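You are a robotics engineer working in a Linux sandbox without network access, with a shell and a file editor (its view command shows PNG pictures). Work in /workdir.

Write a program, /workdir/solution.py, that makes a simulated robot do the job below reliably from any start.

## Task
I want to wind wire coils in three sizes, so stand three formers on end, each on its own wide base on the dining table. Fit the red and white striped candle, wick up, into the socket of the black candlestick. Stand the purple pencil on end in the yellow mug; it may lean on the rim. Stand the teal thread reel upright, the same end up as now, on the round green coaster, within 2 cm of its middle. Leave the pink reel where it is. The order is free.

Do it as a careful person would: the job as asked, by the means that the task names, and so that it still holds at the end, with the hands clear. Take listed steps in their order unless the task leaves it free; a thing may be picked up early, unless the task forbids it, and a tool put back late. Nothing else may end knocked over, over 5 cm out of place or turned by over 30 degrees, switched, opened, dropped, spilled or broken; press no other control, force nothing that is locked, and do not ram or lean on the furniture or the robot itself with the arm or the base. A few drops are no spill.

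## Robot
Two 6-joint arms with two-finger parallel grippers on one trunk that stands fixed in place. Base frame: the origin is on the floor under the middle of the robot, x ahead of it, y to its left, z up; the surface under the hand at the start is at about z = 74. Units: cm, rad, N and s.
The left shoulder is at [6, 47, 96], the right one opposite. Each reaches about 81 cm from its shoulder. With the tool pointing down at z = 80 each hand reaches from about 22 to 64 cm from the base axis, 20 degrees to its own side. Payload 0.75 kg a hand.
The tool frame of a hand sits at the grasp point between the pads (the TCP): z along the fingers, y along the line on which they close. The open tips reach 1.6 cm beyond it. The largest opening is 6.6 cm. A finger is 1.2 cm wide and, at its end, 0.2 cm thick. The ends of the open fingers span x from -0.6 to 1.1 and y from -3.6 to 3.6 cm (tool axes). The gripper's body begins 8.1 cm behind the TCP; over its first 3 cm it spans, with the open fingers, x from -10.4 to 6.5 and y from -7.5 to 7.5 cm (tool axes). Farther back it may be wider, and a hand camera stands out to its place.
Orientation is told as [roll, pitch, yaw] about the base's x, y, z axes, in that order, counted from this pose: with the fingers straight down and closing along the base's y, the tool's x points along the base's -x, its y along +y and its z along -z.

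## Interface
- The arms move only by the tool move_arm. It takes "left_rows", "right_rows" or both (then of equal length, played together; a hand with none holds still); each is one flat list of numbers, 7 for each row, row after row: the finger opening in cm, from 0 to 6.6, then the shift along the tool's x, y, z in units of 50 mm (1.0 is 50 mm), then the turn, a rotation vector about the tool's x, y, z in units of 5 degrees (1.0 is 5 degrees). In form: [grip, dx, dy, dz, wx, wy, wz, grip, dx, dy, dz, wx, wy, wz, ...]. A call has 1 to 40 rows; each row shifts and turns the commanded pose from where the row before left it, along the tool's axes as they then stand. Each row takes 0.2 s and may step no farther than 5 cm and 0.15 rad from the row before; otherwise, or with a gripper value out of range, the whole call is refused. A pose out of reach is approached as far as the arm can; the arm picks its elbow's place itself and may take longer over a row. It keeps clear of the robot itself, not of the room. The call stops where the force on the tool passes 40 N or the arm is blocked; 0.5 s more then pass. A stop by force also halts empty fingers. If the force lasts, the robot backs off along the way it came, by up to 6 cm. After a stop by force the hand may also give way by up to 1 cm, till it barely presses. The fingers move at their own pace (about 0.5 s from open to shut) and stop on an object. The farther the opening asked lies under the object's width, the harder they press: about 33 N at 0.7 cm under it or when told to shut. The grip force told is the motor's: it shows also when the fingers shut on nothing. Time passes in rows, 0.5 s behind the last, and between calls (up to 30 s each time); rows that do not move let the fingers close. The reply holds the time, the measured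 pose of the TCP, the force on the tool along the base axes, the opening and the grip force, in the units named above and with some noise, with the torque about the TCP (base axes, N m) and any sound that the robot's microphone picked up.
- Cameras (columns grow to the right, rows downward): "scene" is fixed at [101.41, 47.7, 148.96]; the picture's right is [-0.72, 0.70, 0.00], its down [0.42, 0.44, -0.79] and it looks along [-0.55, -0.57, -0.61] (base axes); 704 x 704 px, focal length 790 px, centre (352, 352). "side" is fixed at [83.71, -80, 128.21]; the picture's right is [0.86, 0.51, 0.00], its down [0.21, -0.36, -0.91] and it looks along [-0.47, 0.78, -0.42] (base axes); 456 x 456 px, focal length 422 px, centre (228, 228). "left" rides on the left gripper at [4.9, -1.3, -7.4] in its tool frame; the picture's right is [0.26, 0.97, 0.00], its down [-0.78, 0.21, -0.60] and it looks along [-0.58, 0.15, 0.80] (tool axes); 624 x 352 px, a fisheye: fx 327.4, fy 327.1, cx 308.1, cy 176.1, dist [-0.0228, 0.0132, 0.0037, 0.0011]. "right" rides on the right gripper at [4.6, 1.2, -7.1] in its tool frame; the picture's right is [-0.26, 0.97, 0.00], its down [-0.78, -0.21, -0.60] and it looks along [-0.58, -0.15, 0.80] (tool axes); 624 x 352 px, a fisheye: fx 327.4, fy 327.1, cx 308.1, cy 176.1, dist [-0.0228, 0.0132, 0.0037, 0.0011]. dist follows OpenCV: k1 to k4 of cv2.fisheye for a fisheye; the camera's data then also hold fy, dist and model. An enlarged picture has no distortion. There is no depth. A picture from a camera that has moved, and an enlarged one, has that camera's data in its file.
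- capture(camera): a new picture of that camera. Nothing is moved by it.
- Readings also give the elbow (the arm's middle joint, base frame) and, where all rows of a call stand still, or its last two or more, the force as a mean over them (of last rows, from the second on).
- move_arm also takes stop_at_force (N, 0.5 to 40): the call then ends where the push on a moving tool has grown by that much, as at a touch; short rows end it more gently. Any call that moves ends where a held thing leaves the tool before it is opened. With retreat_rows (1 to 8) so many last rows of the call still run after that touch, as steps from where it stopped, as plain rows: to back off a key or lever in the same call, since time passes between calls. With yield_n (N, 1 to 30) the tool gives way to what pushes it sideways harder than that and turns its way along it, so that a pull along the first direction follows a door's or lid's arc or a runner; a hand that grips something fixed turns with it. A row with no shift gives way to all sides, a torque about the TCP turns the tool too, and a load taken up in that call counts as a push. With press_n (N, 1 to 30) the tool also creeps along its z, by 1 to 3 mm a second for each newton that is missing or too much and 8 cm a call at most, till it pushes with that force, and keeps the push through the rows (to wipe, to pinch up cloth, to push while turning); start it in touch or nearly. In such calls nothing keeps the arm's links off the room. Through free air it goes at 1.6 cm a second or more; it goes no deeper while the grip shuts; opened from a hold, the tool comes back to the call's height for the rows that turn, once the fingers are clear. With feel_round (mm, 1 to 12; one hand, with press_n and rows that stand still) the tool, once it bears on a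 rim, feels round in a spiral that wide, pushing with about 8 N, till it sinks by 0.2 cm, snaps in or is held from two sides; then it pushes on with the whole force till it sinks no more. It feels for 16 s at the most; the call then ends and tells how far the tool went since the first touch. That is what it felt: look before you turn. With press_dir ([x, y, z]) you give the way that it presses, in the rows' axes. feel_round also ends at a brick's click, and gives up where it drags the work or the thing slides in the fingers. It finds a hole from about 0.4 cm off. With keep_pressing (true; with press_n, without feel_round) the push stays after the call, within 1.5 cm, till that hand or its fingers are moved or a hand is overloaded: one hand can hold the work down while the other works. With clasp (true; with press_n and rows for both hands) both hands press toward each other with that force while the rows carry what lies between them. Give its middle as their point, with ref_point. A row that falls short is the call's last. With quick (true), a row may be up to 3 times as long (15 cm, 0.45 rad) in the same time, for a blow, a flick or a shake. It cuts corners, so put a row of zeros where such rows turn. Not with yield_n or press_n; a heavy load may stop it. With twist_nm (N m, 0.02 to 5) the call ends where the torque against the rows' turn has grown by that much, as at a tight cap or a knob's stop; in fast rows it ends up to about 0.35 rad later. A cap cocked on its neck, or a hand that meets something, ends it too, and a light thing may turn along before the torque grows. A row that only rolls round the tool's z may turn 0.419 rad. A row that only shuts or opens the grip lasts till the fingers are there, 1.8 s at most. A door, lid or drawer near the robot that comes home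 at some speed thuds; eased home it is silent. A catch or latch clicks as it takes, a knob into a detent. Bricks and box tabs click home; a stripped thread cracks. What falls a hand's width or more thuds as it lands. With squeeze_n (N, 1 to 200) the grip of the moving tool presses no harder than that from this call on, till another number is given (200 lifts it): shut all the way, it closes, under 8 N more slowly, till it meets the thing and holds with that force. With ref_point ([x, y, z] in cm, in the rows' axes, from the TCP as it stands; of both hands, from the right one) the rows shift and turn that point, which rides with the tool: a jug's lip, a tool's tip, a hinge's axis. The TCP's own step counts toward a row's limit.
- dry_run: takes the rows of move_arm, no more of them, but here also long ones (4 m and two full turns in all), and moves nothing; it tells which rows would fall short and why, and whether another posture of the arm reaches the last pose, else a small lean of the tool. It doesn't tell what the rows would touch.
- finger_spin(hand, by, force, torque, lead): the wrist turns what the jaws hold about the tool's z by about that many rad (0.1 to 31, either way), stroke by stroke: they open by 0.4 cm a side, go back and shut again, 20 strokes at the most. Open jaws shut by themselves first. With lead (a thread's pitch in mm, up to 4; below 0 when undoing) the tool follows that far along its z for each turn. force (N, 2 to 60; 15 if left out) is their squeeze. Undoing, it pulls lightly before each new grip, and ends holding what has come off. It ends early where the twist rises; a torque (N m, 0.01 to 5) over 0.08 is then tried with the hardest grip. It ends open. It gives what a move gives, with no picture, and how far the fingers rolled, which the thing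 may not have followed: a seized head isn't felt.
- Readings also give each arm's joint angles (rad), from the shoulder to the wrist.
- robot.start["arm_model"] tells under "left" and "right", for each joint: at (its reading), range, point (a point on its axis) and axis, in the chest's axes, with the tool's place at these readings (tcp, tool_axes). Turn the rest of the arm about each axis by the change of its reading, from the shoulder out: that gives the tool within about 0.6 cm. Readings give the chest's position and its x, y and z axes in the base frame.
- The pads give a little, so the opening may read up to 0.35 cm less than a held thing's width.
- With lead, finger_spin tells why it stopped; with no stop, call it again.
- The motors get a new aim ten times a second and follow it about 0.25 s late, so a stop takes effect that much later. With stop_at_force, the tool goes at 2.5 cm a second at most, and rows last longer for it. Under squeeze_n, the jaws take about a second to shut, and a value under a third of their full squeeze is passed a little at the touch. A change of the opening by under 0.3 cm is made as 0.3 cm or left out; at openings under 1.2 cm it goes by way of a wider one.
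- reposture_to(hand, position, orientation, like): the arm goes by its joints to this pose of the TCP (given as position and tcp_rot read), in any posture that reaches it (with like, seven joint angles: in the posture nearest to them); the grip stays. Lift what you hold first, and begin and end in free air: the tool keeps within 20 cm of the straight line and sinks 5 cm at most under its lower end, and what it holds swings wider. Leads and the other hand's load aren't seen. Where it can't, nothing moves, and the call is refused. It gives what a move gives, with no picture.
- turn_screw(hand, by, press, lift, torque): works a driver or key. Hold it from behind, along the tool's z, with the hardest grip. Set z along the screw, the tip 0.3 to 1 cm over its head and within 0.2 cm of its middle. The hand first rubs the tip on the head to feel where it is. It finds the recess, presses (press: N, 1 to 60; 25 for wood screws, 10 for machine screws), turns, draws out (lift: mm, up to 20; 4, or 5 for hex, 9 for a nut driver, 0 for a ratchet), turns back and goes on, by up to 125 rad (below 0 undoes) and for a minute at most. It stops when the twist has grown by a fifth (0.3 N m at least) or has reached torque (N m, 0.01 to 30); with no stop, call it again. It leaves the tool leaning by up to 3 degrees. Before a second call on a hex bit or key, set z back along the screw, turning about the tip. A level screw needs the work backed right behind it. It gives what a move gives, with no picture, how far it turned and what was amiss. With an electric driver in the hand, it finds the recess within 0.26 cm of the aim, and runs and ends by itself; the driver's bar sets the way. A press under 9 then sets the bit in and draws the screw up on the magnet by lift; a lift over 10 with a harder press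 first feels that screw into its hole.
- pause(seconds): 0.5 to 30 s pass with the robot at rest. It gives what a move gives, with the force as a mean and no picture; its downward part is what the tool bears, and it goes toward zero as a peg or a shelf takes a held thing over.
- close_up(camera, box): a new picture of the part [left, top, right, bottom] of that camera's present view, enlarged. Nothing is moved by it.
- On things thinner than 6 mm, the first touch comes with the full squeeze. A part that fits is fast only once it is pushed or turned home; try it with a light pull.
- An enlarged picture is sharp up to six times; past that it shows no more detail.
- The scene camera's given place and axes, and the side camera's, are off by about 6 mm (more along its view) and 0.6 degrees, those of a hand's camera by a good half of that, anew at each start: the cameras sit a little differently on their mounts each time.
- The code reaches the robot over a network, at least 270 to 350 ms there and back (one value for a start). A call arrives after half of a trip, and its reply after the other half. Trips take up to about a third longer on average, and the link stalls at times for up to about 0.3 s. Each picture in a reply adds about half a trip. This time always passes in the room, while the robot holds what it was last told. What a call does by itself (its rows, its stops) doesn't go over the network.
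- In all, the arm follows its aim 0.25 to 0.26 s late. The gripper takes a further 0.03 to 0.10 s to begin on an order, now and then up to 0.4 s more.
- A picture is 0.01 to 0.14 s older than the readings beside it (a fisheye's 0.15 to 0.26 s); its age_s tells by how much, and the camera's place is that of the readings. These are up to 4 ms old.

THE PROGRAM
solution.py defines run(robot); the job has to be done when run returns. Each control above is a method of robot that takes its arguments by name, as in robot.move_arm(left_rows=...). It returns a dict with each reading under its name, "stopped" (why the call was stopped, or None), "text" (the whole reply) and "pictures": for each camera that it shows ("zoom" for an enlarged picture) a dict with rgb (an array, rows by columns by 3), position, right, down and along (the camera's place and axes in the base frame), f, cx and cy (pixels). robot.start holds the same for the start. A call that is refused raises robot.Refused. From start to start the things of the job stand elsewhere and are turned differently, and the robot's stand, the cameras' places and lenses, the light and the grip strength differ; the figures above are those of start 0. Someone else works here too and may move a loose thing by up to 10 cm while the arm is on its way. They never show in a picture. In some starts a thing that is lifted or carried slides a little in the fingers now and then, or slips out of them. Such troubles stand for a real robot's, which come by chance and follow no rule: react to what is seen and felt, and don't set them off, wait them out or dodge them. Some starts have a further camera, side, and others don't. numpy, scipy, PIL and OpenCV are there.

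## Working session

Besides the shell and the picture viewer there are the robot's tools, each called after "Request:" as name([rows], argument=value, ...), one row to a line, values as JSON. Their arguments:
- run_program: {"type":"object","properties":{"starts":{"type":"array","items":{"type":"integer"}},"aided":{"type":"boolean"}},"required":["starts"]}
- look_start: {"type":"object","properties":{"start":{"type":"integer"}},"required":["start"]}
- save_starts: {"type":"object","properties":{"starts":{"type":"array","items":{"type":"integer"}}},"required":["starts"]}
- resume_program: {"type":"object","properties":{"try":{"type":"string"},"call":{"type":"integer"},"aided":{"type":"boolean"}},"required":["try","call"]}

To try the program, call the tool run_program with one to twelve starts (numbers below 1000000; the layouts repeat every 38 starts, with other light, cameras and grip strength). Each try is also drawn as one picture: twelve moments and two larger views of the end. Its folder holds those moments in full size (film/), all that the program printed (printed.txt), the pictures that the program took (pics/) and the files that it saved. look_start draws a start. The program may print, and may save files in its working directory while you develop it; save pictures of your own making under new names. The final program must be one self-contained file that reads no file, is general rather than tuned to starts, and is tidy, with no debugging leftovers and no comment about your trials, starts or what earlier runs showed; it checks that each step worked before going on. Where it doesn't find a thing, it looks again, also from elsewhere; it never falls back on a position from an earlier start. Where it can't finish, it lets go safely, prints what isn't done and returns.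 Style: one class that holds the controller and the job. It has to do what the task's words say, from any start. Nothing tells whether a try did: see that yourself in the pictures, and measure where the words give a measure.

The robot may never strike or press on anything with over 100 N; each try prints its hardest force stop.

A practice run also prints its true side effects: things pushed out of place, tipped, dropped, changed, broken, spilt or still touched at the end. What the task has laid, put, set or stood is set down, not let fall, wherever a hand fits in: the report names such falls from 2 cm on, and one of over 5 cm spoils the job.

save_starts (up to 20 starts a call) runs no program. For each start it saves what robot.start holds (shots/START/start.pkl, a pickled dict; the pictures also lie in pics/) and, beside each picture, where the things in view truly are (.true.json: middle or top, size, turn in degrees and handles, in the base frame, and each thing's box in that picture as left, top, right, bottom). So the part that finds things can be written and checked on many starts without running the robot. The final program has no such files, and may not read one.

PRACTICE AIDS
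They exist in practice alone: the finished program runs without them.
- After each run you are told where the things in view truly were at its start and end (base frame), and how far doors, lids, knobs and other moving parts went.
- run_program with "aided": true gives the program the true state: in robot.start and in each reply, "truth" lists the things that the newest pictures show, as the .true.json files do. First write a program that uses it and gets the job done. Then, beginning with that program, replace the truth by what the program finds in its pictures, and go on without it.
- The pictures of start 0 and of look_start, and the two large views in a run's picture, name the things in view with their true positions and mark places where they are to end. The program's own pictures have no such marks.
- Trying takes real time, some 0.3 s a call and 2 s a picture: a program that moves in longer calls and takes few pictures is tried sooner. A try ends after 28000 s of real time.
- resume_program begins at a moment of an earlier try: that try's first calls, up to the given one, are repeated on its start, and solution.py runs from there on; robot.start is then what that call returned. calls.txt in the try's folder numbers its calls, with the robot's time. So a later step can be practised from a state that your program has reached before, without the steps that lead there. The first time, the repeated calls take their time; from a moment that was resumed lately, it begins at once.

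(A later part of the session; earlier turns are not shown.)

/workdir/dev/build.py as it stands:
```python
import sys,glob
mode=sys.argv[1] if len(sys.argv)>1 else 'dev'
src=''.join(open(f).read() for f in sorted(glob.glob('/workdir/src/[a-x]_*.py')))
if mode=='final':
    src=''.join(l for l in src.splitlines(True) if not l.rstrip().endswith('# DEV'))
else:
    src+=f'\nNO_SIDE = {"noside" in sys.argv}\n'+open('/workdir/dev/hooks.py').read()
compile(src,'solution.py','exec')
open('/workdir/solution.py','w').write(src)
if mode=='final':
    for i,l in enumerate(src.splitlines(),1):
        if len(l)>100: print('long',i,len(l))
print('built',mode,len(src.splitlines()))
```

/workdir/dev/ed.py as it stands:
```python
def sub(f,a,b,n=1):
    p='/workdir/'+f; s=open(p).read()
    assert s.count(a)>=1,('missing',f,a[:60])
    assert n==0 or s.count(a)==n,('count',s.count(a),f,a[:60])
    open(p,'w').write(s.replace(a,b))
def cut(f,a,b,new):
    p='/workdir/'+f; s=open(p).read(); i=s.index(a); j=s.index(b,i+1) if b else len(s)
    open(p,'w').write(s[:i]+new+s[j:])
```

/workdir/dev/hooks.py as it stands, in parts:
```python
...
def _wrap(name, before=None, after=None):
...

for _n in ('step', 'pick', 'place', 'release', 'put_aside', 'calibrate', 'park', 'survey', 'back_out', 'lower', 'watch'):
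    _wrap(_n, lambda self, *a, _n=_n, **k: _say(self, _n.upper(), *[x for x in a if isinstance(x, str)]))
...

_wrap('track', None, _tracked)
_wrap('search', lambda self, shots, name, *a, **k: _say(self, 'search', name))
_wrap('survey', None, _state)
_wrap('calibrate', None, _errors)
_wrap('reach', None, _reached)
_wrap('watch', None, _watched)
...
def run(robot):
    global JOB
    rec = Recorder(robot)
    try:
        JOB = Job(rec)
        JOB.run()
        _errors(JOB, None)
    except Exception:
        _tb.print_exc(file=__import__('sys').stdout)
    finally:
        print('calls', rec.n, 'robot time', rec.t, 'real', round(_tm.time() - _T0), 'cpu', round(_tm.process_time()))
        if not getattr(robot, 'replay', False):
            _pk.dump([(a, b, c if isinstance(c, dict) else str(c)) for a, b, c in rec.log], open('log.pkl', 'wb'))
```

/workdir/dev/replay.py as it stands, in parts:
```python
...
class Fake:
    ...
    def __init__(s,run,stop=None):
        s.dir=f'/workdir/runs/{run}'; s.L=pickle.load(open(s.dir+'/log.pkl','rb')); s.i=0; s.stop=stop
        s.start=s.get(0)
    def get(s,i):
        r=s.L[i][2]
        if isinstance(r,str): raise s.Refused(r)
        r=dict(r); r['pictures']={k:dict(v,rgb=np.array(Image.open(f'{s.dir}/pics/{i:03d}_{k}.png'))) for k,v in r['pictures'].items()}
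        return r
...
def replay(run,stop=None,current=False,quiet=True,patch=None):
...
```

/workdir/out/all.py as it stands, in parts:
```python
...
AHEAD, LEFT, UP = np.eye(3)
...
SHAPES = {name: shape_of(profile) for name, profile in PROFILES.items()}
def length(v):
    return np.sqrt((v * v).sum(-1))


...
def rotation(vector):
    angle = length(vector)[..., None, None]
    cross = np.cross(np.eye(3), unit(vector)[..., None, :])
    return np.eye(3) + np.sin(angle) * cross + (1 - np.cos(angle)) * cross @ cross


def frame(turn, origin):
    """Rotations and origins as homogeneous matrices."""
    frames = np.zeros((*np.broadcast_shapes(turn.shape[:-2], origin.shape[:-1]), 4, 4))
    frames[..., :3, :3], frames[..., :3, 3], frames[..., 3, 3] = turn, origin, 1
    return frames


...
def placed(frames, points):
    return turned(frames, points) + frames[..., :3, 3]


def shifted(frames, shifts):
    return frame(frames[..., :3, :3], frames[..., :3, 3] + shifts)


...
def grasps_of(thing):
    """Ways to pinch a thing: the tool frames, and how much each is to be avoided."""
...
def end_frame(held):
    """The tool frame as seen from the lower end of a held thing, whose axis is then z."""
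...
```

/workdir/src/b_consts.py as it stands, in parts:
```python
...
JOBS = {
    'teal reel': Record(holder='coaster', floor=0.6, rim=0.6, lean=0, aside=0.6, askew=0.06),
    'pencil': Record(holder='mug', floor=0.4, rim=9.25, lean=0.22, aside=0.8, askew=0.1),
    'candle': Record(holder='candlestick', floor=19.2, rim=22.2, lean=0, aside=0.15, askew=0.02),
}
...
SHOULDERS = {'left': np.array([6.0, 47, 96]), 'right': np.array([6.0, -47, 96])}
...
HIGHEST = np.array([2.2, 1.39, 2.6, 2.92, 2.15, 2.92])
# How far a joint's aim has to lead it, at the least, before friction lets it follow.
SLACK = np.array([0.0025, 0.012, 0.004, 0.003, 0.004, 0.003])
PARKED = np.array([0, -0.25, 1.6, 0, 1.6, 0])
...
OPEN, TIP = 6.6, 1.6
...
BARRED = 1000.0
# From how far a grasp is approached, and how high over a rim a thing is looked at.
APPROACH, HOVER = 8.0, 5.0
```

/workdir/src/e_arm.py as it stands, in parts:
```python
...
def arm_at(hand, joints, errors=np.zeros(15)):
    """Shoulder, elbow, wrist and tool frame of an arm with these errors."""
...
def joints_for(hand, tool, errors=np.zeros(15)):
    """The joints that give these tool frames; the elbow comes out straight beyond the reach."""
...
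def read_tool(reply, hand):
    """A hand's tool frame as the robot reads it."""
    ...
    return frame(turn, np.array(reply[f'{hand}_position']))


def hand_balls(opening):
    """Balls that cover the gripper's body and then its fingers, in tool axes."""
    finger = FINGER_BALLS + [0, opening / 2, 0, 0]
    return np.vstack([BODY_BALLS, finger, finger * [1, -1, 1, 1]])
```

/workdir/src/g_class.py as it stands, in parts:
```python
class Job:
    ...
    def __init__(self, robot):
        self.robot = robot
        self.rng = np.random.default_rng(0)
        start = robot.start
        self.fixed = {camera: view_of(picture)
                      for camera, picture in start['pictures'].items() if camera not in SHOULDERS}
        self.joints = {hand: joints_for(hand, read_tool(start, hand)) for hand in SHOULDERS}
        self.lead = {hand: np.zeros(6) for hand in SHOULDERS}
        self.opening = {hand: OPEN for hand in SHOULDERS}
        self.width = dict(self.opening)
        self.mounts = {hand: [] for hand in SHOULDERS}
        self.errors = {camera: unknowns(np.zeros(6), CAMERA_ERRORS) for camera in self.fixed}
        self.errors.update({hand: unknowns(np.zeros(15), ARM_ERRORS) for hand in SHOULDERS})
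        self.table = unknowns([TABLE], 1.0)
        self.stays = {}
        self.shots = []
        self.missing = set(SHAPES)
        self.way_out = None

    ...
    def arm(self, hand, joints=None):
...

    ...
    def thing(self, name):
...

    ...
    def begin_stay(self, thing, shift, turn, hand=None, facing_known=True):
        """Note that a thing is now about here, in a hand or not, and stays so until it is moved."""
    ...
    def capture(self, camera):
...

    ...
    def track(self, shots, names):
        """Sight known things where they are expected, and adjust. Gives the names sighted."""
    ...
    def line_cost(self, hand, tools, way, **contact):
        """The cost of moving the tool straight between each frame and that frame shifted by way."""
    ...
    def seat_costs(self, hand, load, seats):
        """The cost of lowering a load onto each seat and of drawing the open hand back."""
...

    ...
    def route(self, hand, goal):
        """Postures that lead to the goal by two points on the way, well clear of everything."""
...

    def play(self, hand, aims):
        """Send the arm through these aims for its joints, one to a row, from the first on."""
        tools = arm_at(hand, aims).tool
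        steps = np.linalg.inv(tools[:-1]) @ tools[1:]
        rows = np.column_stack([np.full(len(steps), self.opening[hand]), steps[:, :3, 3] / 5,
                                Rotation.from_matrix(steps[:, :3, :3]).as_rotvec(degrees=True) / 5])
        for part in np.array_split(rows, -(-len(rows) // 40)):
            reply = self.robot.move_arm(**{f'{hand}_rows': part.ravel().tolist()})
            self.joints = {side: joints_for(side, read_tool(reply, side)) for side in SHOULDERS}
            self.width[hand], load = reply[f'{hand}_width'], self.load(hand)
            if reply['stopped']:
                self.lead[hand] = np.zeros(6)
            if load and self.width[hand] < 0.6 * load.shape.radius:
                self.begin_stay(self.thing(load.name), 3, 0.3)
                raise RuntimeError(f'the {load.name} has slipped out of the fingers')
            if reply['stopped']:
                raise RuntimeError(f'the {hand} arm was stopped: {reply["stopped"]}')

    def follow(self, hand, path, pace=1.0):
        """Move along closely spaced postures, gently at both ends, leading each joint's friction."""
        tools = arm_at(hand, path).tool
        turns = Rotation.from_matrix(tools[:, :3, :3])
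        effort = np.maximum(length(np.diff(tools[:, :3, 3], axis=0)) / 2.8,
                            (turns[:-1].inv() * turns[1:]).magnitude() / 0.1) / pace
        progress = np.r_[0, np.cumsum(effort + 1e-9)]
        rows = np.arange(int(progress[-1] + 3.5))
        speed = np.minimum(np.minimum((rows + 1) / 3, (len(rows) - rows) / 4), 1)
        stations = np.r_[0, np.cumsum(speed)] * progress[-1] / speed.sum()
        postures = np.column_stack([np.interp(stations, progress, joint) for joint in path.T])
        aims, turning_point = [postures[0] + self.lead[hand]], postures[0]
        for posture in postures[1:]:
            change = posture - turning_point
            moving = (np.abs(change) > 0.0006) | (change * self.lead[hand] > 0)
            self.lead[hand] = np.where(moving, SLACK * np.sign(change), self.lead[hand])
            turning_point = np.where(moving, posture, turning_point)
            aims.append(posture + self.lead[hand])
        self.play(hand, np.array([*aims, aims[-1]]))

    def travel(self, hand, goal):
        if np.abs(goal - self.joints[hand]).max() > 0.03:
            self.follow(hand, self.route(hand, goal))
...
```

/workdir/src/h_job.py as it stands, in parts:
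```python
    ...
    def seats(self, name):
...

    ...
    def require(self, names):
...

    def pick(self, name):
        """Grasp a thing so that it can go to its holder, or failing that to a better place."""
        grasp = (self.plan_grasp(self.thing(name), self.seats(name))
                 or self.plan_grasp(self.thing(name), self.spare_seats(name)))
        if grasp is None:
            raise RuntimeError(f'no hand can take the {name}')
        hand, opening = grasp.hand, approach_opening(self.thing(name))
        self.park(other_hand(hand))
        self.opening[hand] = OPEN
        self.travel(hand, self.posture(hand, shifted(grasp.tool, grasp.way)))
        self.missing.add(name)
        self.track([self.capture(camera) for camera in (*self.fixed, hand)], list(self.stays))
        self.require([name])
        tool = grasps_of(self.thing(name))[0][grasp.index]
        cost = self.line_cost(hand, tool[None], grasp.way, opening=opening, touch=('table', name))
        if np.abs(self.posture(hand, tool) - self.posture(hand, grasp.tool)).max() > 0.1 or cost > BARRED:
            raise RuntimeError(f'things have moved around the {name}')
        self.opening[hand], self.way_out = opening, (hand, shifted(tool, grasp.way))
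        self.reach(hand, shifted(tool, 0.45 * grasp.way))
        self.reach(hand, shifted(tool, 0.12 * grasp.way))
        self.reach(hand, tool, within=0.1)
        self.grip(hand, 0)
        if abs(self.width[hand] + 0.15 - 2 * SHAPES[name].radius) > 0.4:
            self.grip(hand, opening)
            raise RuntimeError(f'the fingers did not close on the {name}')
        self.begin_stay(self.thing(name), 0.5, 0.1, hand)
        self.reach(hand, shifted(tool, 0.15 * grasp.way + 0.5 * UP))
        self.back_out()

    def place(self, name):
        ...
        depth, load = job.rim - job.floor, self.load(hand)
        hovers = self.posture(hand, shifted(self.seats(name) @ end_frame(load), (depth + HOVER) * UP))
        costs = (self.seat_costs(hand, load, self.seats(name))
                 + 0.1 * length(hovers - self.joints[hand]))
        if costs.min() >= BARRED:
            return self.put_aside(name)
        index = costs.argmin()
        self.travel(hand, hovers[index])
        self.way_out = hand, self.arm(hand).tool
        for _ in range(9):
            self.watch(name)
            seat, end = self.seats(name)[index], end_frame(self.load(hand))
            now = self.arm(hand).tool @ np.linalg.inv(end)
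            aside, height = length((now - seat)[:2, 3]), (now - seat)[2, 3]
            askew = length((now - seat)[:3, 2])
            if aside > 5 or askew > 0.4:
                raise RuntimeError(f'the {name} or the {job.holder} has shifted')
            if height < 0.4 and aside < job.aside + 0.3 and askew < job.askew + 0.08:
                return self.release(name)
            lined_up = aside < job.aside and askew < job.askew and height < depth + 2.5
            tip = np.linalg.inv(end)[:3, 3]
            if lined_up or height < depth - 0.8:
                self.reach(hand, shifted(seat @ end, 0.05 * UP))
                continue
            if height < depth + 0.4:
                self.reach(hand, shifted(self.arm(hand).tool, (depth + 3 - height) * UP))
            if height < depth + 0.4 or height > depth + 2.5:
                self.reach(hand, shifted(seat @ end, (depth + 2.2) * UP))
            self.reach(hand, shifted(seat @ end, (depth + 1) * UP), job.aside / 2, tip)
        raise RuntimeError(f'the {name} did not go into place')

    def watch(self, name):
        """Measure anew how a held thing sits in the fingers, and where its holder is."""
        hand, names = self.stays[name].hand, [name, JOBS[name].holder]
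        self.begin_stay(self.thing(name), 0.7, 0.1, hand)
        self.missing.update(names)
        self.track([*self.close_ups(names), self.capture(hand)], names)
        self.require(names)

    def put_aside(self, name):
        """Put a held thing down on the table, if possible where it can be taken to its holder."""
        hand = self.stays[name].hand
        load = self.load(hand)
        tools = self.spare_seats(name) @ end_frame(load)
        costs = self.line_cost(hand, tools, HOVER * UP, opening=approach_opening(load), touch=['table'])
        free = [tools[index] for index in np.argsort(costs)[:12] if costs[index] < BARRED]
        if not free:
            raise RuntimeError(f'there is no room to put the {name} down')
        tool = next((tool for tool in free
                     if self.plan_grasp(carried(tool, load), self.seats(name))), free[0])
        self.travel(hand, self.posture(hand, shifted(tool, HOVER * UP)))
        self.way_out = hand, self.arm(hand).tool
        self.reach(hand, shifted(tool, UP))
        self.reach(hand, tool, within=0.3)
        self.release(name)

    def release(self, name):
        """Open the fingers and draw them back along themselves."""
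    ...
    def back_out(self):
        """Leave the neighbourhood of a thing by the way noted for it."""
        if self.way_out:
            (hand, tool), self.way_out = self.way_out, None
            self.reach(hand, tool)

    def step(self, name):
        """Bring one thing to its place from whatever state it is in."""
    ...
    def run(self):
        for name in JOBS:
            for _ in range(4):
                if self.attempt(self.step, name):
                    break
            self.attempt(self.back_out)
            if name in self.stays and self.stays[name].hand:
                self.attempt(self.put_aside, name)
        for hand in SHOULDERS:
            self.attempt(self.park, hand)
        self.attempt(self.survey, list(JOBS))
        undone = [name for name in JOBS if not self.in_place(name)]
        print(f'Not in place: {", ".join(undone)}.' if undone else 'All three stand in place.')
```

View /workdir/out/a.png

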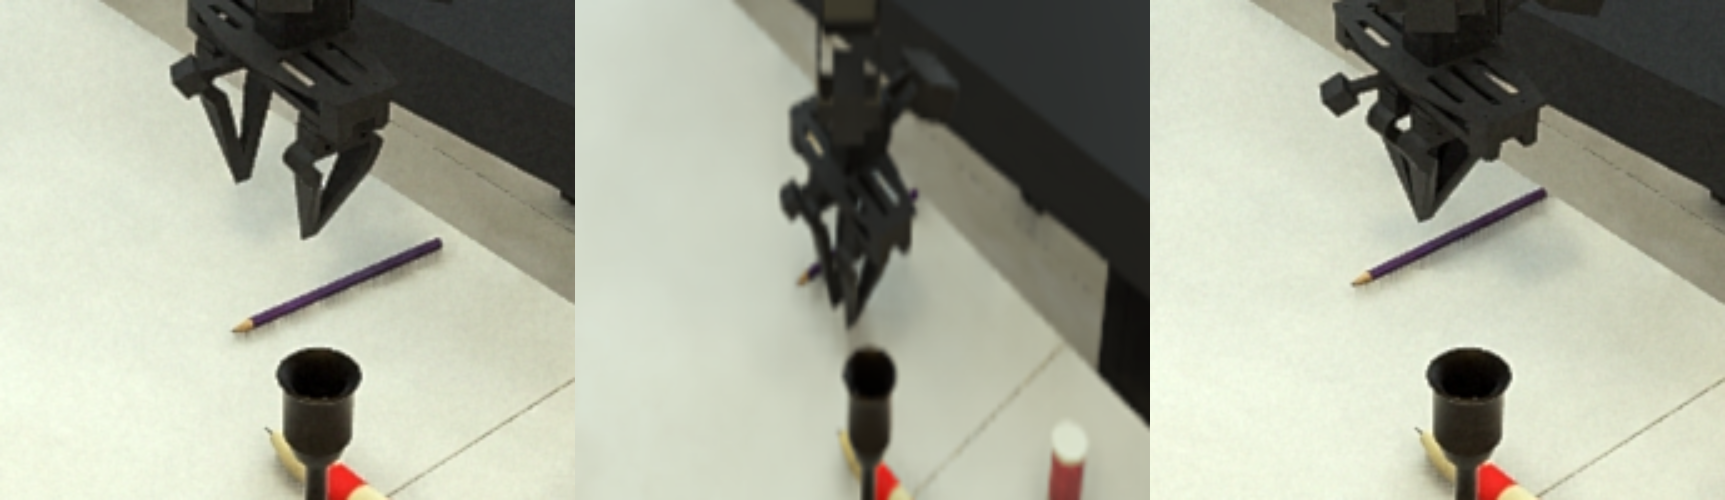

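View /workdir/out/b.png

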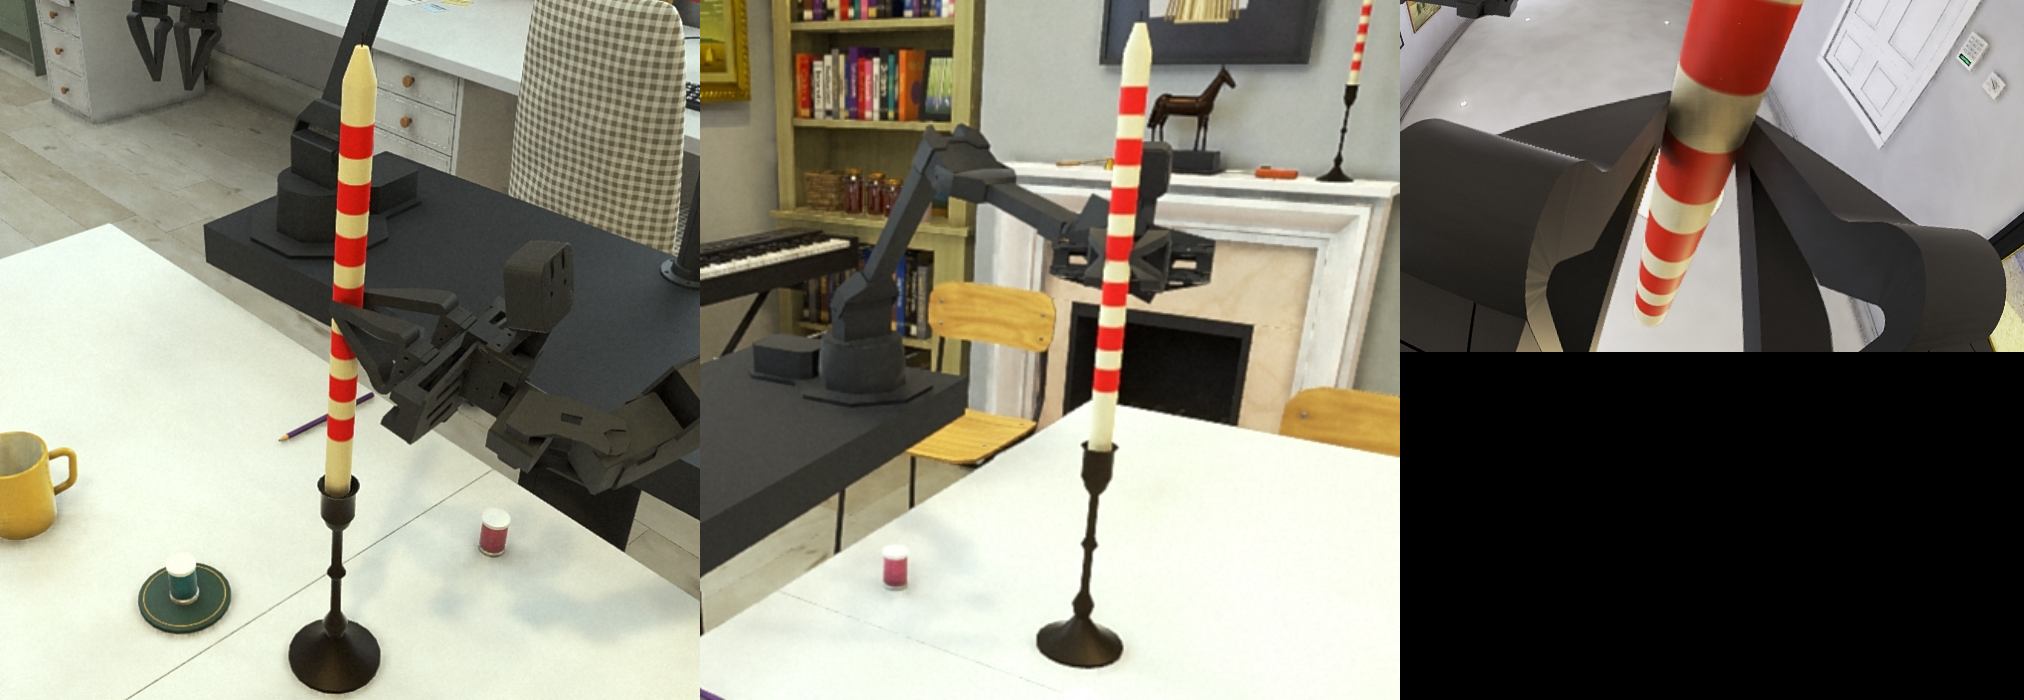

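```bash
cd /workdir/dev; export OMP_NUM_THREADS=1; python - <<'EOF'
from ed import *
sub('dev/hooks.py',"if not getattr(robot, 'replay', False):","if type(robot).__name__ != 'Fake':")
sub('dev/hooks.py',"""            _pk.dump([(a""","""            _pk.dump(MOVES, open('moves.pkl', 'wb'))
            _pk.dump([(a""")
sub('dev/hooks.py',"_wrap('track', None, _tracked)","""MOVES = []
_wrap('follow', lambda self, hand, path, *a, **k: MOVES.append(dict(n=self.robot.n, hand=hand, path=path, a=a, k=k, load=getattr(self.load(hand), 'name', None))),
      lambda self, r, hand, *a, **k: MOVES[-1].update(q=self.joints[hand], **{n: np.array(v) for n, v in vars(self.drives[hand]).items()}))
_wrap('track', None, _tracked)""")
sub('dev/hooks.py',"_wrap('calibrate', None, _errors)\n","")
sub('dev/hooks.py',"'calibrate', 'park', 'survey', 'back_out', 'lower', 'watch'","'survey', 'lower'")
sub('dev/replay.py',"s.start=s.get(0)","s.files=iter(sorted((f for f in glob.glob(s.dir+'/pics/*.png') if '/000_' not in f),key=lambda f:int(os.path.basename(f).split('_')[0]))); s.start=s.get(0)")
sub('dev/replay.py',"Image.open(f'{s.dir}/pics/{i:03d}_{k}.png')","Image.open(next(s.files) if i else f'{s.dir}/pics/000_{k}.png')")

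sub('src/b_consts.py',"""# How far a joint's aim has to lead it, at the least, before friction lets it follow.
SLACK = np.array([0.0025, 0.012, 0.004, 0.003, 0.004, 0.003])""","""# By about how much a joint's aim has to lead it before friction lets it follow.
SLACK = np.array([0.003, 0.016, 0.005, 0.004, 0.005, 0.004])""")
sub('src/b_consts.py',"floor=19.2, rim=22.2, lean=0, aside=0.15, askew=0.02","floor=19.2, rim=21.7, lean=0, aside=0.06, askew=0.02")
sub('src/b_consts.py',"APPROACH, HOVER = 8.0, 5.0","APPROACH, HOVER = 8.0, 5.5")
sub('src/g_class.py',"""        self.lead = {hand: np.zeros(6) for hand in SHOULDERS}
""","""        self.drives = {hand: Record(aim=self.joints[hand], sag=np.zeros(6), slack=SLACK)
                       for hand in SHOULDERS}
""")
cut('src/g_class.py',"    def play(self",None,'''    def play(self, hand, aims):
        """Send the arm through these aims for its joints, one to a row."""
        drive = self.drives[hand]
        for part in np.array_split(aims, -(-len(aims) // 40)):
            tools = arm_at(hand, np.vstack([drive.aim, part])).tool
            steps = np.linalg.inv(tools[:-1]) @ tools[1:]
            turns = Rotation.from_matrix(steps[:, :3, :3]).as_rotvec(degrees=True)
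            rows = np.insert(np.hstack([steps[:, :3, 3], turns]) / 5, 0, self.opening[hand], axis=1)
            reply = self.robot.move_arm(**{f'{hand}_rows': rows.ravel().tolist()})
            self.joints = {side: joints_for(side, read_tool(reply, side)) for side in SHOULDERS}
            drive.aim = self.joints[hand] if reply['stopped'] else part[-1]
            self.width[hand], load = reply[f'{hand}_width'], self.load(hand)
            if load and self.width[hand] < 0.6 * load.shape.radius:
                self.begin_stay(self.thing(load.name), 3, 0.3)
                raise RuntimeError(f'the {load.name} has slipped out of the fingers')
            if reply['stopped']:
                raise RuntimeError(f'the {hand} arm was {reply["stopped"]}')

    def follow(self, hand, path, slow=False, free=True):
        """Move along closely spaced postures, gently at both ends, leading each joint's friction.

        A slow move through free air tells how much lead the joints need.
        """
        drive, tools = self.drives[hand], arm_at(hand, path).tool
        turns = Rotation.from_matrix(tools[:, :3, :3])
        effort = np.maximum(length(np.diff(tools[:, :3, 3], axis=0)) / 2.8,
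                            (turns[:-1].inv() * turns[1:]).magnitude() / 0.1) * (3 if slow else 1)
        progress = np.r_[0, np.cumsum(effort + 1e-9)]
        rows = np.arange(int(progress[-1] + 3.5))
        speed = np.minimum(np.minimum((rows + 1) / 3, (len(rows) - rows) / 4), 1)
        stations = np.cumsum(speed) * progress[-1] / speed.sum()
        postures = np.column_stack([np.interp(stations, progress, joint) for joint in path.T])
        sense = before = np.clip((drive.aim - path[0] - drive.sag) / drive.slack, -1, 1)
        aims, turning_point = [], path[0]
        for posture in postures:
            moving = np.abs(posture - turning_point) > 0.0004
            sense = np.where(moving, np.sign(posture - turning_point), sense)
            turning_point = np.where(moving, posture, turning_point)
            aims.append(posture + drive.sag + sense * drive.slack)
        self.play(hand, np.array([*aims, aims[-1]]))
        if slow and free:
            short = np.clip(path[-1] - self.joints[hand], -0.015, 0.015) * (np.abs(sense) == 1)
            share = np.abs(sense - before) / 4
            drive.slack = np.clip(drive.slack + share * short * sense, 0.3 * SLACK, 2.5 * SLACK)
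            drive.sag = np.clip(drive.sag + (1 - share) * short, -0.04, 0.04)

    def travel(self, hand, goal):
        if np.abs(goal - self.joints[hand]).max() > 0.03:
            self.follow(hand, self.route(hand, goal))

    def park(self, hand):
        if not self.load(hand):
            self.opening[hand] = OPEN
            self.travel(hand, PARKED)

    def reach(self, hand, tool, free=True):
        """Move the tool slowly and straight to a frame."""
        now, shares = self.arm(hand).tool, np.linspace(0, 1, 12)[:, None]
        turn = Rotation.from_matrix(tool[:3, :3] @ now[:3, :3].T).as_rotvec()
        path = self.posture(hand, frame(rotation(shares * turn) @ now[:3, :3],
                                        now[:3, 3] + shares * (tool - now)[:3, 3]))
        if np.any(np.abs(np.diff(path, axis=0)) > 0.25) or path[-1, 2] < 0.1:
            raise RuntimeError(f'the {hand} arm cannot get there in a straight line')
        self.follow(hand, path, slow=True, free=free)

    def grip(self, hand, opening):
        self.opening[hand] = opening
        self.play(hand, np.tile(self.drives[hand].aim, (3, 1)))
''')
cut('src/h_job.py',"        self.missing.add(name)\n        self.track([self.capture(camera) for camera in (*self","    def watch(",'''        self.way_out = hand, self.arm(hand).tool
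        for cameras, shares in (([*self.fixed, hand], [0.7, 0.45]), ([hand], [0.3, 0.15]), ([hand], [0])):
            self.missing.add(name)
            self.track([self.capture(camera) for camera in cameras], list(self.stays))
            self.require([name])
            tool = grasps_of(self.thing(name))[0][grasp.index]
            cost = self.line_cost(hand, tool[None], grasp.way, opening=opening, touch=('table', name))
            if length(hand_span(tool) - hand_span(grasp.tool)).max() > 0.5 + 2 * shares[0] or cost > BARRED:
                raise RuntimeError(f'things have moved around the {name}')
            self.opening[hand], grasp.tool = opening, tool
            for share in shares:
                self.reach(hand, shifted(tool, share * grasp.way), free=share > 0)
        self.grip(hand, 0)
        if abs(self.width[hand] + 0.15 - 2 * SHAPES[name].radius) > 0.4:
            raise RuntimeError(f'the fingers did not close on the {name}')
        self.begin_stay(self.thing(name), 0.5, 0.1, hand)
        self.reach(hand, shifted(tool, 0.15 * grasp.way + 0.5 * UP))
        self.back_out()

    def place(self, name):
        """Carry a held thing over its holder, lower it in under watch and let go."""
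        hand, job = self.stays[name].hand, JOBS[name]
        depth, load = job.rim - job.floor, self.load(hand)
        hovers = self.posture(hand, shifted(self.seats(name) @ end_frame(load), (depth + HOVER) * UP))
        costs = (self.seat_costs(hand, load, self.seats(name))
                 + 0.1 * length(hovers - self.joints[hand]))
        if costs.min() >= BARRED:
            return self.put_aside(name)
        index = costs.argmin()
        self.travel(hand, hovers[index])
        self.way_out = hand, self.arm(hand).tool

        def offset():
            gap = self.arm(hand).tool @ np.linalg.inv(end) - seat
            return Record(aside=length(gap[:2, 3]), height=gap[2, 3], askew=length(gap[:3, 2]))

        def hold_at(height, free=True):
            self.reach(hand, shifted(seat @ end, height * UP), free)
            print('      offset', offset())  # DEV
            return offset()

        for _ in range(9):
            self.watch(name)
            seat, end = self.seats(name)[index], end_frame(self.load(hand))
            now = offset()
            if now.aside > 5 or now.askew > 0.4:
                raise RuntimeError(f'the {name} or the {job.holder} has shifted')
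            if now.height < 0.4 and now.aside < job.aside + 0.4 and now.askew < job.askew + 0.08:
                return self.release(name)
            if now.height < depth + 0.5:
                self.reach(hand, shifted(self.arm(hand).tool, (depth + 4 - now.height) * UP))
            if abs(now.height - depth - 1.7) > 0.8:
                hold_at(depth + 3)
                hold_at(depth + 1.7)
                continue
            hold_at(depth + 1)
            for height in (0.6, 0.4, 0.25):
                if hold_at(depth + height).aside < job.aside:
                    break
            if depth == 0 or hold_at(depth - 0.7, free=False).height < depth - 0.35:
                hold_at(0, free=False)
        raise RuntimeError(f'the {name} did not go into place')

''')
sub('src/h_job.py',"self.reach(hand, tool, within=0.3)","self.reach(hand, tool, free=False)")
sub('src/h_job.py',"""self.way_out, None
""","""self.way_out, None
            if self.opening[hand] == 0 and not self.load(hand):
                self.grip(hand, self.width[hand] + 1.5)
""")
sub('src/h_job.py',"for _ in range(4):","for _ in range(6):")
sub('src/e_arm.py',"def hand_balls(",'''def hand_span(tool):
    """Points around the fingertips, for comparing tool frames in both place and turn."""
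    return placed(tool, 3 * np.eye(3))


def hand_balls(''')
EOF
python build.py dev
```

```text
built dev 1399
```

Request:
run_program(starts=[0,1,2,3], aided=true)

```text
start 0: the program ran to its end; ended at 408 s after 214 calls; force stops 0; side effects: none; picture: runs/007_start0/film.png
truly, at the start (base frame, cm): striped candle middle [46.3, 9.5, 75.1], turned -4.0 degrees; left candlestick socket top [57.2, 6.2, 93.2], turned -4.0 degrees; coloured pencil middle [32.1, -15.8, 74.4], turned -11.0 degrees; mug top [68.1, -32.4, 74.4], turned 162.0 degrees; thread reel middle [29.4, 2.9, 76.3], turned 156.0 degrees; coaster middle [62.8, -9.9, 74.3], turned 56.0 degrees; thread reel middle [34.3, 7.9, 76.3], turned -4.0 degrees
truly, at the end (base frame, cm): striped candle middle [57.2, 6.1, 111.2], turned 30.0 degrees; left candlestick socket top [57.2, 6.2, 93.2], turned -4.0 degrees; coloured pencil middle [69.6, -33.1, 81.1], turned -40.0 degrees; mug top [68.1, -32.4, 74.4], turned 162.0 degrees; thread reel middle [62.9, -10.0, 76.9], turned 91.0 degrees; coaster middle [62.8, -9.9, 74.3], turned 56.0 degrees
      mid [ 67.76 -32.32  78.59] axis [-0.001, 0.001, 1.0] hand None facing 0.0
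[211   399s]    coaster      mid [62.46 -9.81 74.2 ] axis [-0.001, -0.001, 1.0] hand None facing 0.0
[211   399s]    candle       mid [ 56.84   6.25 111.16] axis [0.001, -0.001, 1.0] hand None facing 79.5
[211   399s]    pencil       mid [ 69.25 -33.85  80.88] axis [0.433, -0.22, 0.874] hand None facing 9.9
[211   399s]    teal reel    mid [62.51 -9.95 76.86] axis [0.0, 0.0, 1.0] hand None facing 0.0
[211   399s]    pink reel    mid [33.86  7.9  76.2 ] axis [-0.0, 0.0, 1.0] hand None facing 0.0
[211   399s]    level 73.94
[212   407s] travel left [ 0.   -0.25  1.6   0.    1.6   0.  ] err mrad [ 33. -26.   6. -21. -11.  20.] tcp [ 30.49  47.21 113.22]
[212   407s] travel right [ 0.   -0.25  1.6   0.    1.6   0.  ] err mrad [-21. -20.  -6.  10.   4. -23.] tcp [ 30.43 -46.76 113.63]
[212   407s]  SURVEY
[214   407s]   saw scene cae:0.90/1.0/m0.9 cak:0.86/1.0/m0.4 cor:1.00/0.9/m0.8 mug:0.62/1.0/m0.8 pel:0.88/0.5/m0.3 pil:0.87/1.0/m1.1 tel:0.62/1.0/m0.4
[214   407s]   saw side cae:0.87/1.0/m0.5 cak:0.96/1.0/m0.6 cor:1.00/0.9/m0.5 mug:0.72/1.0/m1.2 pel:0.78/0.4/m0.3 pil:0.83/1.0/m0.6 tel:0.73/1.0/m0.3
[214   407s]   candlestick  mid [56.81  6.25 84.93] axis [0.0, 0.001, 1.0] hand None facing 0.0
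[214   407s]   mug          mid [ 67.76 -32.32  78.59] axis [-0.001, 0.001, 1.0] hand None facing 0.0
[214   407s]   coaster      mid [62.46 -9.81 74.2 ] axis [-0.001, -0.001, 1.0] hand None facing 0.0
[214   407s]   candle       mid [ 56.84   6.25 111.15] axis [0.001, -0.002, 1.0] hand None facing 79.5
[214   407s]   pencil       mid [ 69.25 -33.84  80.89] axis [0.432, -0.222, 0.874] hand None facing 9.9
[214   407s]   teal reel    mid [62.51 -9.95 76.86] axis [0.0, 0.0, 1.0] hand None facing 0.0
[214   407s]   pink reel    mid [33.86  7.9  76.21] axis [-0.0, -0.0, 1.0] hand None facing 0.0
[214   407s]   level 73.94
All three stand in place.
[214   407s]   err scene [ 0.42  0.76  0.43 -0.05 -0.13 -0.42]
[214   407s]   err side [-0.15 -0.21 -0.02 -0.38 -0.08  0.28]
[214   407s]   err left [ 0.77  0.03 -0.   -2.23 -2.21  4.27 -1.19  0.19 -0.06  0.3  -0.01 -0.05  0.2   0.06  0.1 ]
[214   407s]   err right [-0.94 -0.   -0.13  3.45 -1.85  3.79 -1.01 -0.3  -0.01  0.39  0.09 -0.17  0.29  0.05  0.01]
[214   407s]   mounts {'left': (array([-0.87,  0.41,  0.53]), array([0.04, 0.09, 0.09])), 'right': (array([ 0.52,  0.14, -0.79]), array([0.03, 0.04, 0.09]))}
calls 214 robot time 407.0 real 757 cpu 51

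start 1: the program ran to its end; ended at 303 s after 138 calls; force stops 0; side effects: none; picture: runs/007_start1/film.png
truly, at the start (base frame, cm): striped candle middle [43.0, 7.1, 76.0], turned -5.0 degrees; left candlestick socket top [53.9, 3.7, 94.1], turned -5.0 degrees; coloured pencil middle [36.9, -31.5, 75.3], turned -109.0 degrees; mug top [51.2, -39.6, 75.3], turned 145.0 degrees; thread reel middle [27.5, -4.6, 77.2], turned -105.0 degrees; coaster middle [65.0, -11.6, 75.2], turned 167.0 degrees; thread reel middle [31.0, 5.6, 77.2], turned -5.0 degrees; candlestick middle [53.9, 3.7, 86.0], turned -5.0 degrees; mug middle [49.9, -38.7, 79.5], turned 145.0 degrees
truly, at the end (base frame, cm): striped candle middle [54.0, 3.7, 112.4], turned -6.0 degrees; left candlestick socket top [53.9, 3.7, 94.1], turned -5.0 degrees; coloured pencil middle [50.8, -37.9, 82.1], turned -86.0 degrees; thread reel middle [65.1, -11.5, 77.8], turned 179.0 degrees; coaster middle [65.0, -11.6, 75.2], turned 167.0 degrees; mug middle [49.9, -38.7, 79.5], turned 145.0 degrees
  mug          mid [ 51.51 -39.43  79.63] axis [-0.004, 0.001, 1.0] hand None facing 0.0
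[135   293s]    coaster      mid [ 65.34 -11.37  75.32] axis [-0.003, -0.002, 1.0] hand None facing 0.0
[135   293s]    candle       mid [ 54.11   4.   112.43] axis [-0.004, 0.003, 1.0] hand None facing 77.8
[135   293s]    pencil       mid [ 51.23 -37.74  81.98] axis [0.066, -0.55, -0.832] hand None facing 4.5
[135   293s]    teal reel    mid [ 65.37 -11.36  77.93] axis [-0.001, 0.001, 1.0] hand None facing 0.0
[135   293s]    pink reel    mid [31.32  5.84 77.21] axis [-0.0, -0.0, 1.0] hand None facing 0.0
[135   293s]    level 74.97
[136   302s] travel left [ 0.   -0.25  1.6   0.    1.6   0.  ] err mrad [ 29. -19.  -2. -17.  -1.  23.] tcp [ 30.87  47.38 113.29]
[136   302s] travel right [ 0.   -0.25  1.6   0.    1.6   0.  ] err mrad [-17. -28.  -0.  -0.   2.   0.] tcp [ 30.67 -46.3  113.87]
[136   302s]  SURVEY
[138   302s]   saw scene cae:0.80/1.0/m0.6 cak:0.82/1.0/m0.3 cor:1.00/1.0/m0.6 mug:0.76/0.9/m1.0 pel:0.83/0.7/m0.3 pil:0.77/1.0/m0.3 tel:0.67/1.0/m0.6
[138   302s]   saw side cae:0.90/1.0/m0.4 cak:0.95/1.0/m0.3 cor:1.00/0.9/m0.4 pil:0.74/1.0/m0.1 tel:0.64/1.0/m0.8
[138   302s]   candlestick  mid [54.21  3.93 85.99] axis [-0.005, 0.002, 1.0] hand None facing 0.0
[138   302s]   mug          mid [ 51.51 -39.43  79.63] axis [-0.004, 0.001, 1.0] hand None facing 0.0
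[138   302s]   coaster      mid [ 65.34 -11.37  75.32] axis [-0.003, -0.002, 1.0] hand None facing 0.0
[138   302s]   candle       mid [ 54.11   4.   112.43] axis [-0.004, 0.003, 1.0] hand None facing 77.8
[138   302s]   pencil       mid [ 51.23 -37.74  81.98] axis [0.067, -0.55, -0.832] hand None facing 4.5
[138   302s]   teal reel    mid [ 65.37 -11.36  77.93] axis [-0.001, 0.001, 1.0] hand None facing 0.0
[138   302s]   pink reel    mid [31.31  5.84 77.21] axis [-0.0, -0.0, 1.0] hand None facing 0.0
[138   302s]   level 74.97
All three stand in place.
[138   302s]   err scene [-0.    0.03  0.66 -0.09  0.06  0.48]
[138   302s]   err side [-0.01 -0.25  0.15  0.1  -0.32 -0.28]
[138   302s]   err left [ 0.59 -0.2  -0.44 -1.9  -0.66 -4.57 -0.28  0.4  -0.24  0.36 -0.01 -0.01  0.04 -0.05  0.04]
[138   302s]   err right [-2.05 -0.12 -0.8   6.66 -0.97  2.1  -0.47 -0.39 -0.22  0.35  0.09 -0.12  0.14  0.02 -0.04]
[138   302s]   mounts {'left': (array([-0.45,  0.03,  0.19]), array([0.05, 0.05, 0.05])), 'right': (array([-0.17, -0.02, -0.19]), array([0.04, 0.04, 0.08]))}
calls 138 robot time 301.6 real 520 cpu 39

start 2: the program ran to its end; ended at 826 s after 501 calls; force stops 0; side effects: none; picture: runs/007_start2/film.png
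truly, at the start (base frame, cm): striped candle middle [48.0, 19.1, 75.1], turned 2.0 degrees; left candlestick socket top [59.3, 17.1, 93.2], turned 2.0 degrees; coloured pencil middle [39.7, -17.4, 74.4], turned -157.0 degrees; mug top [57.6, -20.0, 74.4], turned 29.0 degrees; thread reel middle [31.6, 3.7, 76.3], turned -125.0 degrees; coaster middle [60.2, 4.7, 74.3], turned 65.0 degrees; thread reel middle [36.3, 16.1, 76.3], turned 2.0 degrees
truly, at the end (base frame, cm): striped candle middle [41.8, 11.3, 75.1], turned 4.0 degrees; left candlestick socket top [59.3, 17.1, 93.2], turned 2.0 degrees; coloured pencil middle [58.2, -18.4, 81.1], turned 82.0 degrees; mug top [57.6, -20.0, 74.4], turned 29.0 degrees; thread reel middle [60.2, 4.6, 76.9], turned 15.0 degrees; coaster middle [60.2, 4.7, 74.3], turned 65.0 degrees
PUT_ASIDE candle
[493   809s]  travel left [-0.73  0.82  1.33 -0.16  0.87  0.97] err mrad [  2. -18.  20.  -5.  13.  31.] tcp [40.75 12.   81.42]
[494   811s]  reach left [41.28 11.53 76.63] err [-0.61  0.19  0.33] deg [ 0.16  0.46 -1.32] F [-7.6, 7.4, 4.5] w 2.0
[495   813s]  reach left [41.28 11.53 75.63] err [-0.03  0.19  0.04] deg [ 0.2   0.04 -1.07] F [-11.7, 8.7, 5.3] w 2.0
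[495   813s]  RELEASE candle
[495   813s]   stay candle [41.37 10.35 75.02] [ 0.06 -1.   -0.  ] 1 None
[496   815s]   grip left 3.6609708799737946 -> 3.7
[497   818s]   reach left [41.25 13.06 82.5 ] err [ 0.37 -0.14  0.87] deg [-0.93 -1.24 -0.76] F [12.5, -12.2, -6.0] w 3.7
[498   823s] travel left [ 0.   -0.25  1.6   0.    1.6   0.  ] err mrad [ 20. -13.   6. -15.  -5.  14.] tcp [ 30.91  46.38 113.07]
[499   825s] travel right [ 0.   -0.25  1.6   0.    1.6   0.  ] err mrad [-26. -11.   3.   7. -11. -16.] tcp [ 30.6  -47.85 112.69]
[499   825s]  SURVEY
[501   825s]   saw scene cae:0.90/1.0/m0.5 cak:0.96/1.0/m0.7 cor:0.98/1.0/m0.4 mug:0.74/1.0/m0.6 pil:0.76/1.0/m0.7
[501   825s]   saw side cae:0.63/1.0/m1.0 cak:1.00/1.0/m0.4 cor:0.93/0.9/m0.4 pel:0.48/0.3/m1.7 pil:0.76/1.0/m0.5 tel:0.70/1.0/m0.4
[501   825s]   candlestick  mid [59.1 16.6 84.9] axis [-0.003, -0.002, 1.0] hand None facing 0.0
[501   825s]   mug          mid [ 57.26 -20.44  78.37] axis [0.001, -0.002, 1.0] hand None facing 0.0
[501   825s]   coaster      mid [59.98  4.26 74.1 ] axis [0.0, -0.006, 1.0] hand None facing 0.0
[501   825s]   candle       mid [41.61 11.   74.87] axis [0.061, -0.998, -0.001] hand None facing 70.7
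[501   825s]   pencil       mid [ 57.4  -19.22  81.53] axis [0.233, 0.672, 0.703] hand None facing 0.0
[501   825s]   teal reel    mid [59.99  4.14 76.75] axis [0.0, 0.0, 1.0] hand None facing 0.0
[501   825s]   pink reel    mid [36.11 15.77 76.14] axis [-0.0, -0.0, 1.0] hand None facing 0.0
[501   825s]   level 73.83
Not in place: pencil, candle.
[501   825s]   err scene [ 0.4   0.06  0.43  0.64  0.42 -0.06]
[501   825s]   err side [-0.07 -0.    0.45  0.09 -0.25 -0.08]
[501   825s]   err left [ 0.89  0.02 -0.17 -3.41 -2.06 -3.31 -0.8   0.02 -0.05  0.35 -0.05 -0.11  0.18 -0.15 -0.08]
[501   825s]   err right [-0.4  -0.07 -0.1  -0.11 -0.64  0.04 -0.87 -0.18 -0.18  0.25  0.09  0.07  0.27  0.16 -0.05]
[501   825s]   mounts {'left': (array([-0.33, -0.06, -0.32]), array([0.09, 0.05, 0.25])), 'right': (array([-0.1 ,  0.18, -0.4 ]), array([0.07, 0.02, 0.06]))}
calls 501 robot time 825.1 real 1704 cpu 108

start 3: the program ran to its end; ended at 759 s after 486 calls; force stops 0; side effects: candle left is still touched; picture: runs/007_start3/film.png
truly, at the start (base frame, cm): striped candle middle [43.1, 7.2, 75.4], turned -7.0 degrees; left candlestick socket top [53.9, 3.5, 93.6], turned -7.0 degrees; coloured pencil middle [23.1, -17.5, 74.7], turned 150.0 degrees; mug top [49.8, -33.2, 74.8], turned -34.0 degrees; thread reel middle [35.6, -4.5, 76.6], turned -118.0 degrees; coaster middle [64.1, -14.4, 74.7], turned -54.0 degrees; thread reel middle [31.1, 6.1, 76.6], turned -7.0 degrees; candlestick middle [53.9, 3.5, 85.5], turned -7.0 degrees; mug middle [51.1, -34.1, 79.0], turned -34.0 degrees
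truly, at the end (base frame, cm): striped candle middle [54.1, 3.5, 119.2], turned -5.0 degrees; left candlestick socket top [53.9, 3.5, 93.6], turned -7.0 degrees; coloured pencil middle [49.9, -35.0, 81.5], turned 117.0 degrees; mug top [49.8, -33.2, 74.8], turned -34.0 degrees; thread reel middle [64.2, -14.5, 77.2], turned -123.0 degrees; coaster middle [64.1, -14.4, 74.7], turned -54.0 degrees; candlestick middle [53.9, 3.5, 85.5], turned -7.0 degrees; mug middle [51.1, -34.1, 79.0], turned -34.0 degrees
0
[482   754s]   reach left [ 53.72   4.09 116.46] err [-0.02 -0.04  0.  ] deg [ 0.09 -0.32  0.1 ] F [18.1, -9.2, -2.3] w 2.0
      offset namespace(aside=np.float64(0.08132124177305446), height=np.float64(5.500301204845627), askew=np.float64(0.005792431599234261))
[483   756s]   reach left [ 53.72   4.09 115.16] err [0.14 0.02 0.06] deg [-0.09  0.4   0.01] F [0.3, -1.8, 4.8] w 2.0
      offset namespace(aside=np.float64(0.020970837090383092), height=np.float64(4.265373212146642), askew=np.float64(0.007126599255857181))
Trouble: the candle did not go into place.
[484   758s] reach left [ 53.98   4.24 118.87] err [ 0.05  0.02 -0.3 ] deg [ 0.21 -0.13  0.04] F [2.7, -1.9, -8.6] w 2.0
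[484   758s] PUT_ASIDE candle
Trouble: there is no room to put the candle down.
[484   758s] travel right [ 0.   -0.25  1.6   0.    1.6   0.  ] err mrad [-15.  -1.  -0.   6.   1.  -5.] tcp [ 30.99 -47.64 112.81]
[484   758s]  SURVEY
[486   758s]   saw scene cak:0.92/1.0/m0.9 cor:1.00/1.0/m0.5 mug:0.74/1.0/m0.8 pel:0.91/0.8/m0.1 pil:0.79/1.0/m0.3 tel:0.69/1.0/m0.6
[486   758s]   saw side cak:0.82/1.0/m0.4 cor:1.00/0.9/m0.6 mug:0.68/0.9/m0.8 pel:0.86/0.5/m0.1 pil:0.93/1.0/m0.5 tel:0.86/1.0/m0.6
[486   758s]   candlestick  mid [53.72  3.38 85.45] axis [0.003, 0.004, 1.0] hand None facing 0.0
[486   758s]   mug          mid [ 49.59 -33.27  79.11] axis [0.001, 0.0, 1.0] hand None facing 0.0
[486   758s]   coaster      mid [ 63.91 -14.52  74.72] axis [-0.001, 0.002, 1.0] hand None facing 0.0
[486   758s]   candle       mid [ 54.07   3.57 119.19] axis [0.004, -0.018, 1.0] hand left facing 76.4
[486   758s]   pencil       mid [ 49.72 -35.03  81.54] axis [-0.259, 0.489, -0.833] hand None facing 3.4
[486   758s]   teal reel    mid [ 63.96 -14.59  77.37] axis [-0.001, 0.001, 1.0] hand None facing 0.0
[486   758s]   pink reel    mid [30.85  5.96 76.74] axis [0.0, 0.0, 1.0] hand None facing 0.0
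[486   758s]   level 74.47
Not in place: candle.
[486   758s]   err scene [ 0.17  0.49 -0.22  0.12  0.27 -0.  ]
[486   758s]   err side [-0.03 -0.07 -0.06 -0.18 -0.01 -0.41]
[486   758s]   err left [-0.73  0.14  0.02  2.29 -0.07  0.8  -0.18 -0.2   0.06  0.39 -0.01  0.01 -0.21 -0.35  0.17]
[486   758s]   err right [ 0.79  0.37 -0.44 -2.3   0.48 -2.3  -0.18  0.04  0.07  0.34  0.03 -0.1  -0.13  0.58  0.07]
[486   758s]   mounts {'left': (array([-0.11,  0.36, -0.41]), array([0.03, 0.05, 0.04])), 'right': (array([-0.38,  0.14,  0.41]), array([0.04, 0.03, 0.06]))}
calls 486 robot time 758.0 real 1572 cpu 91
```

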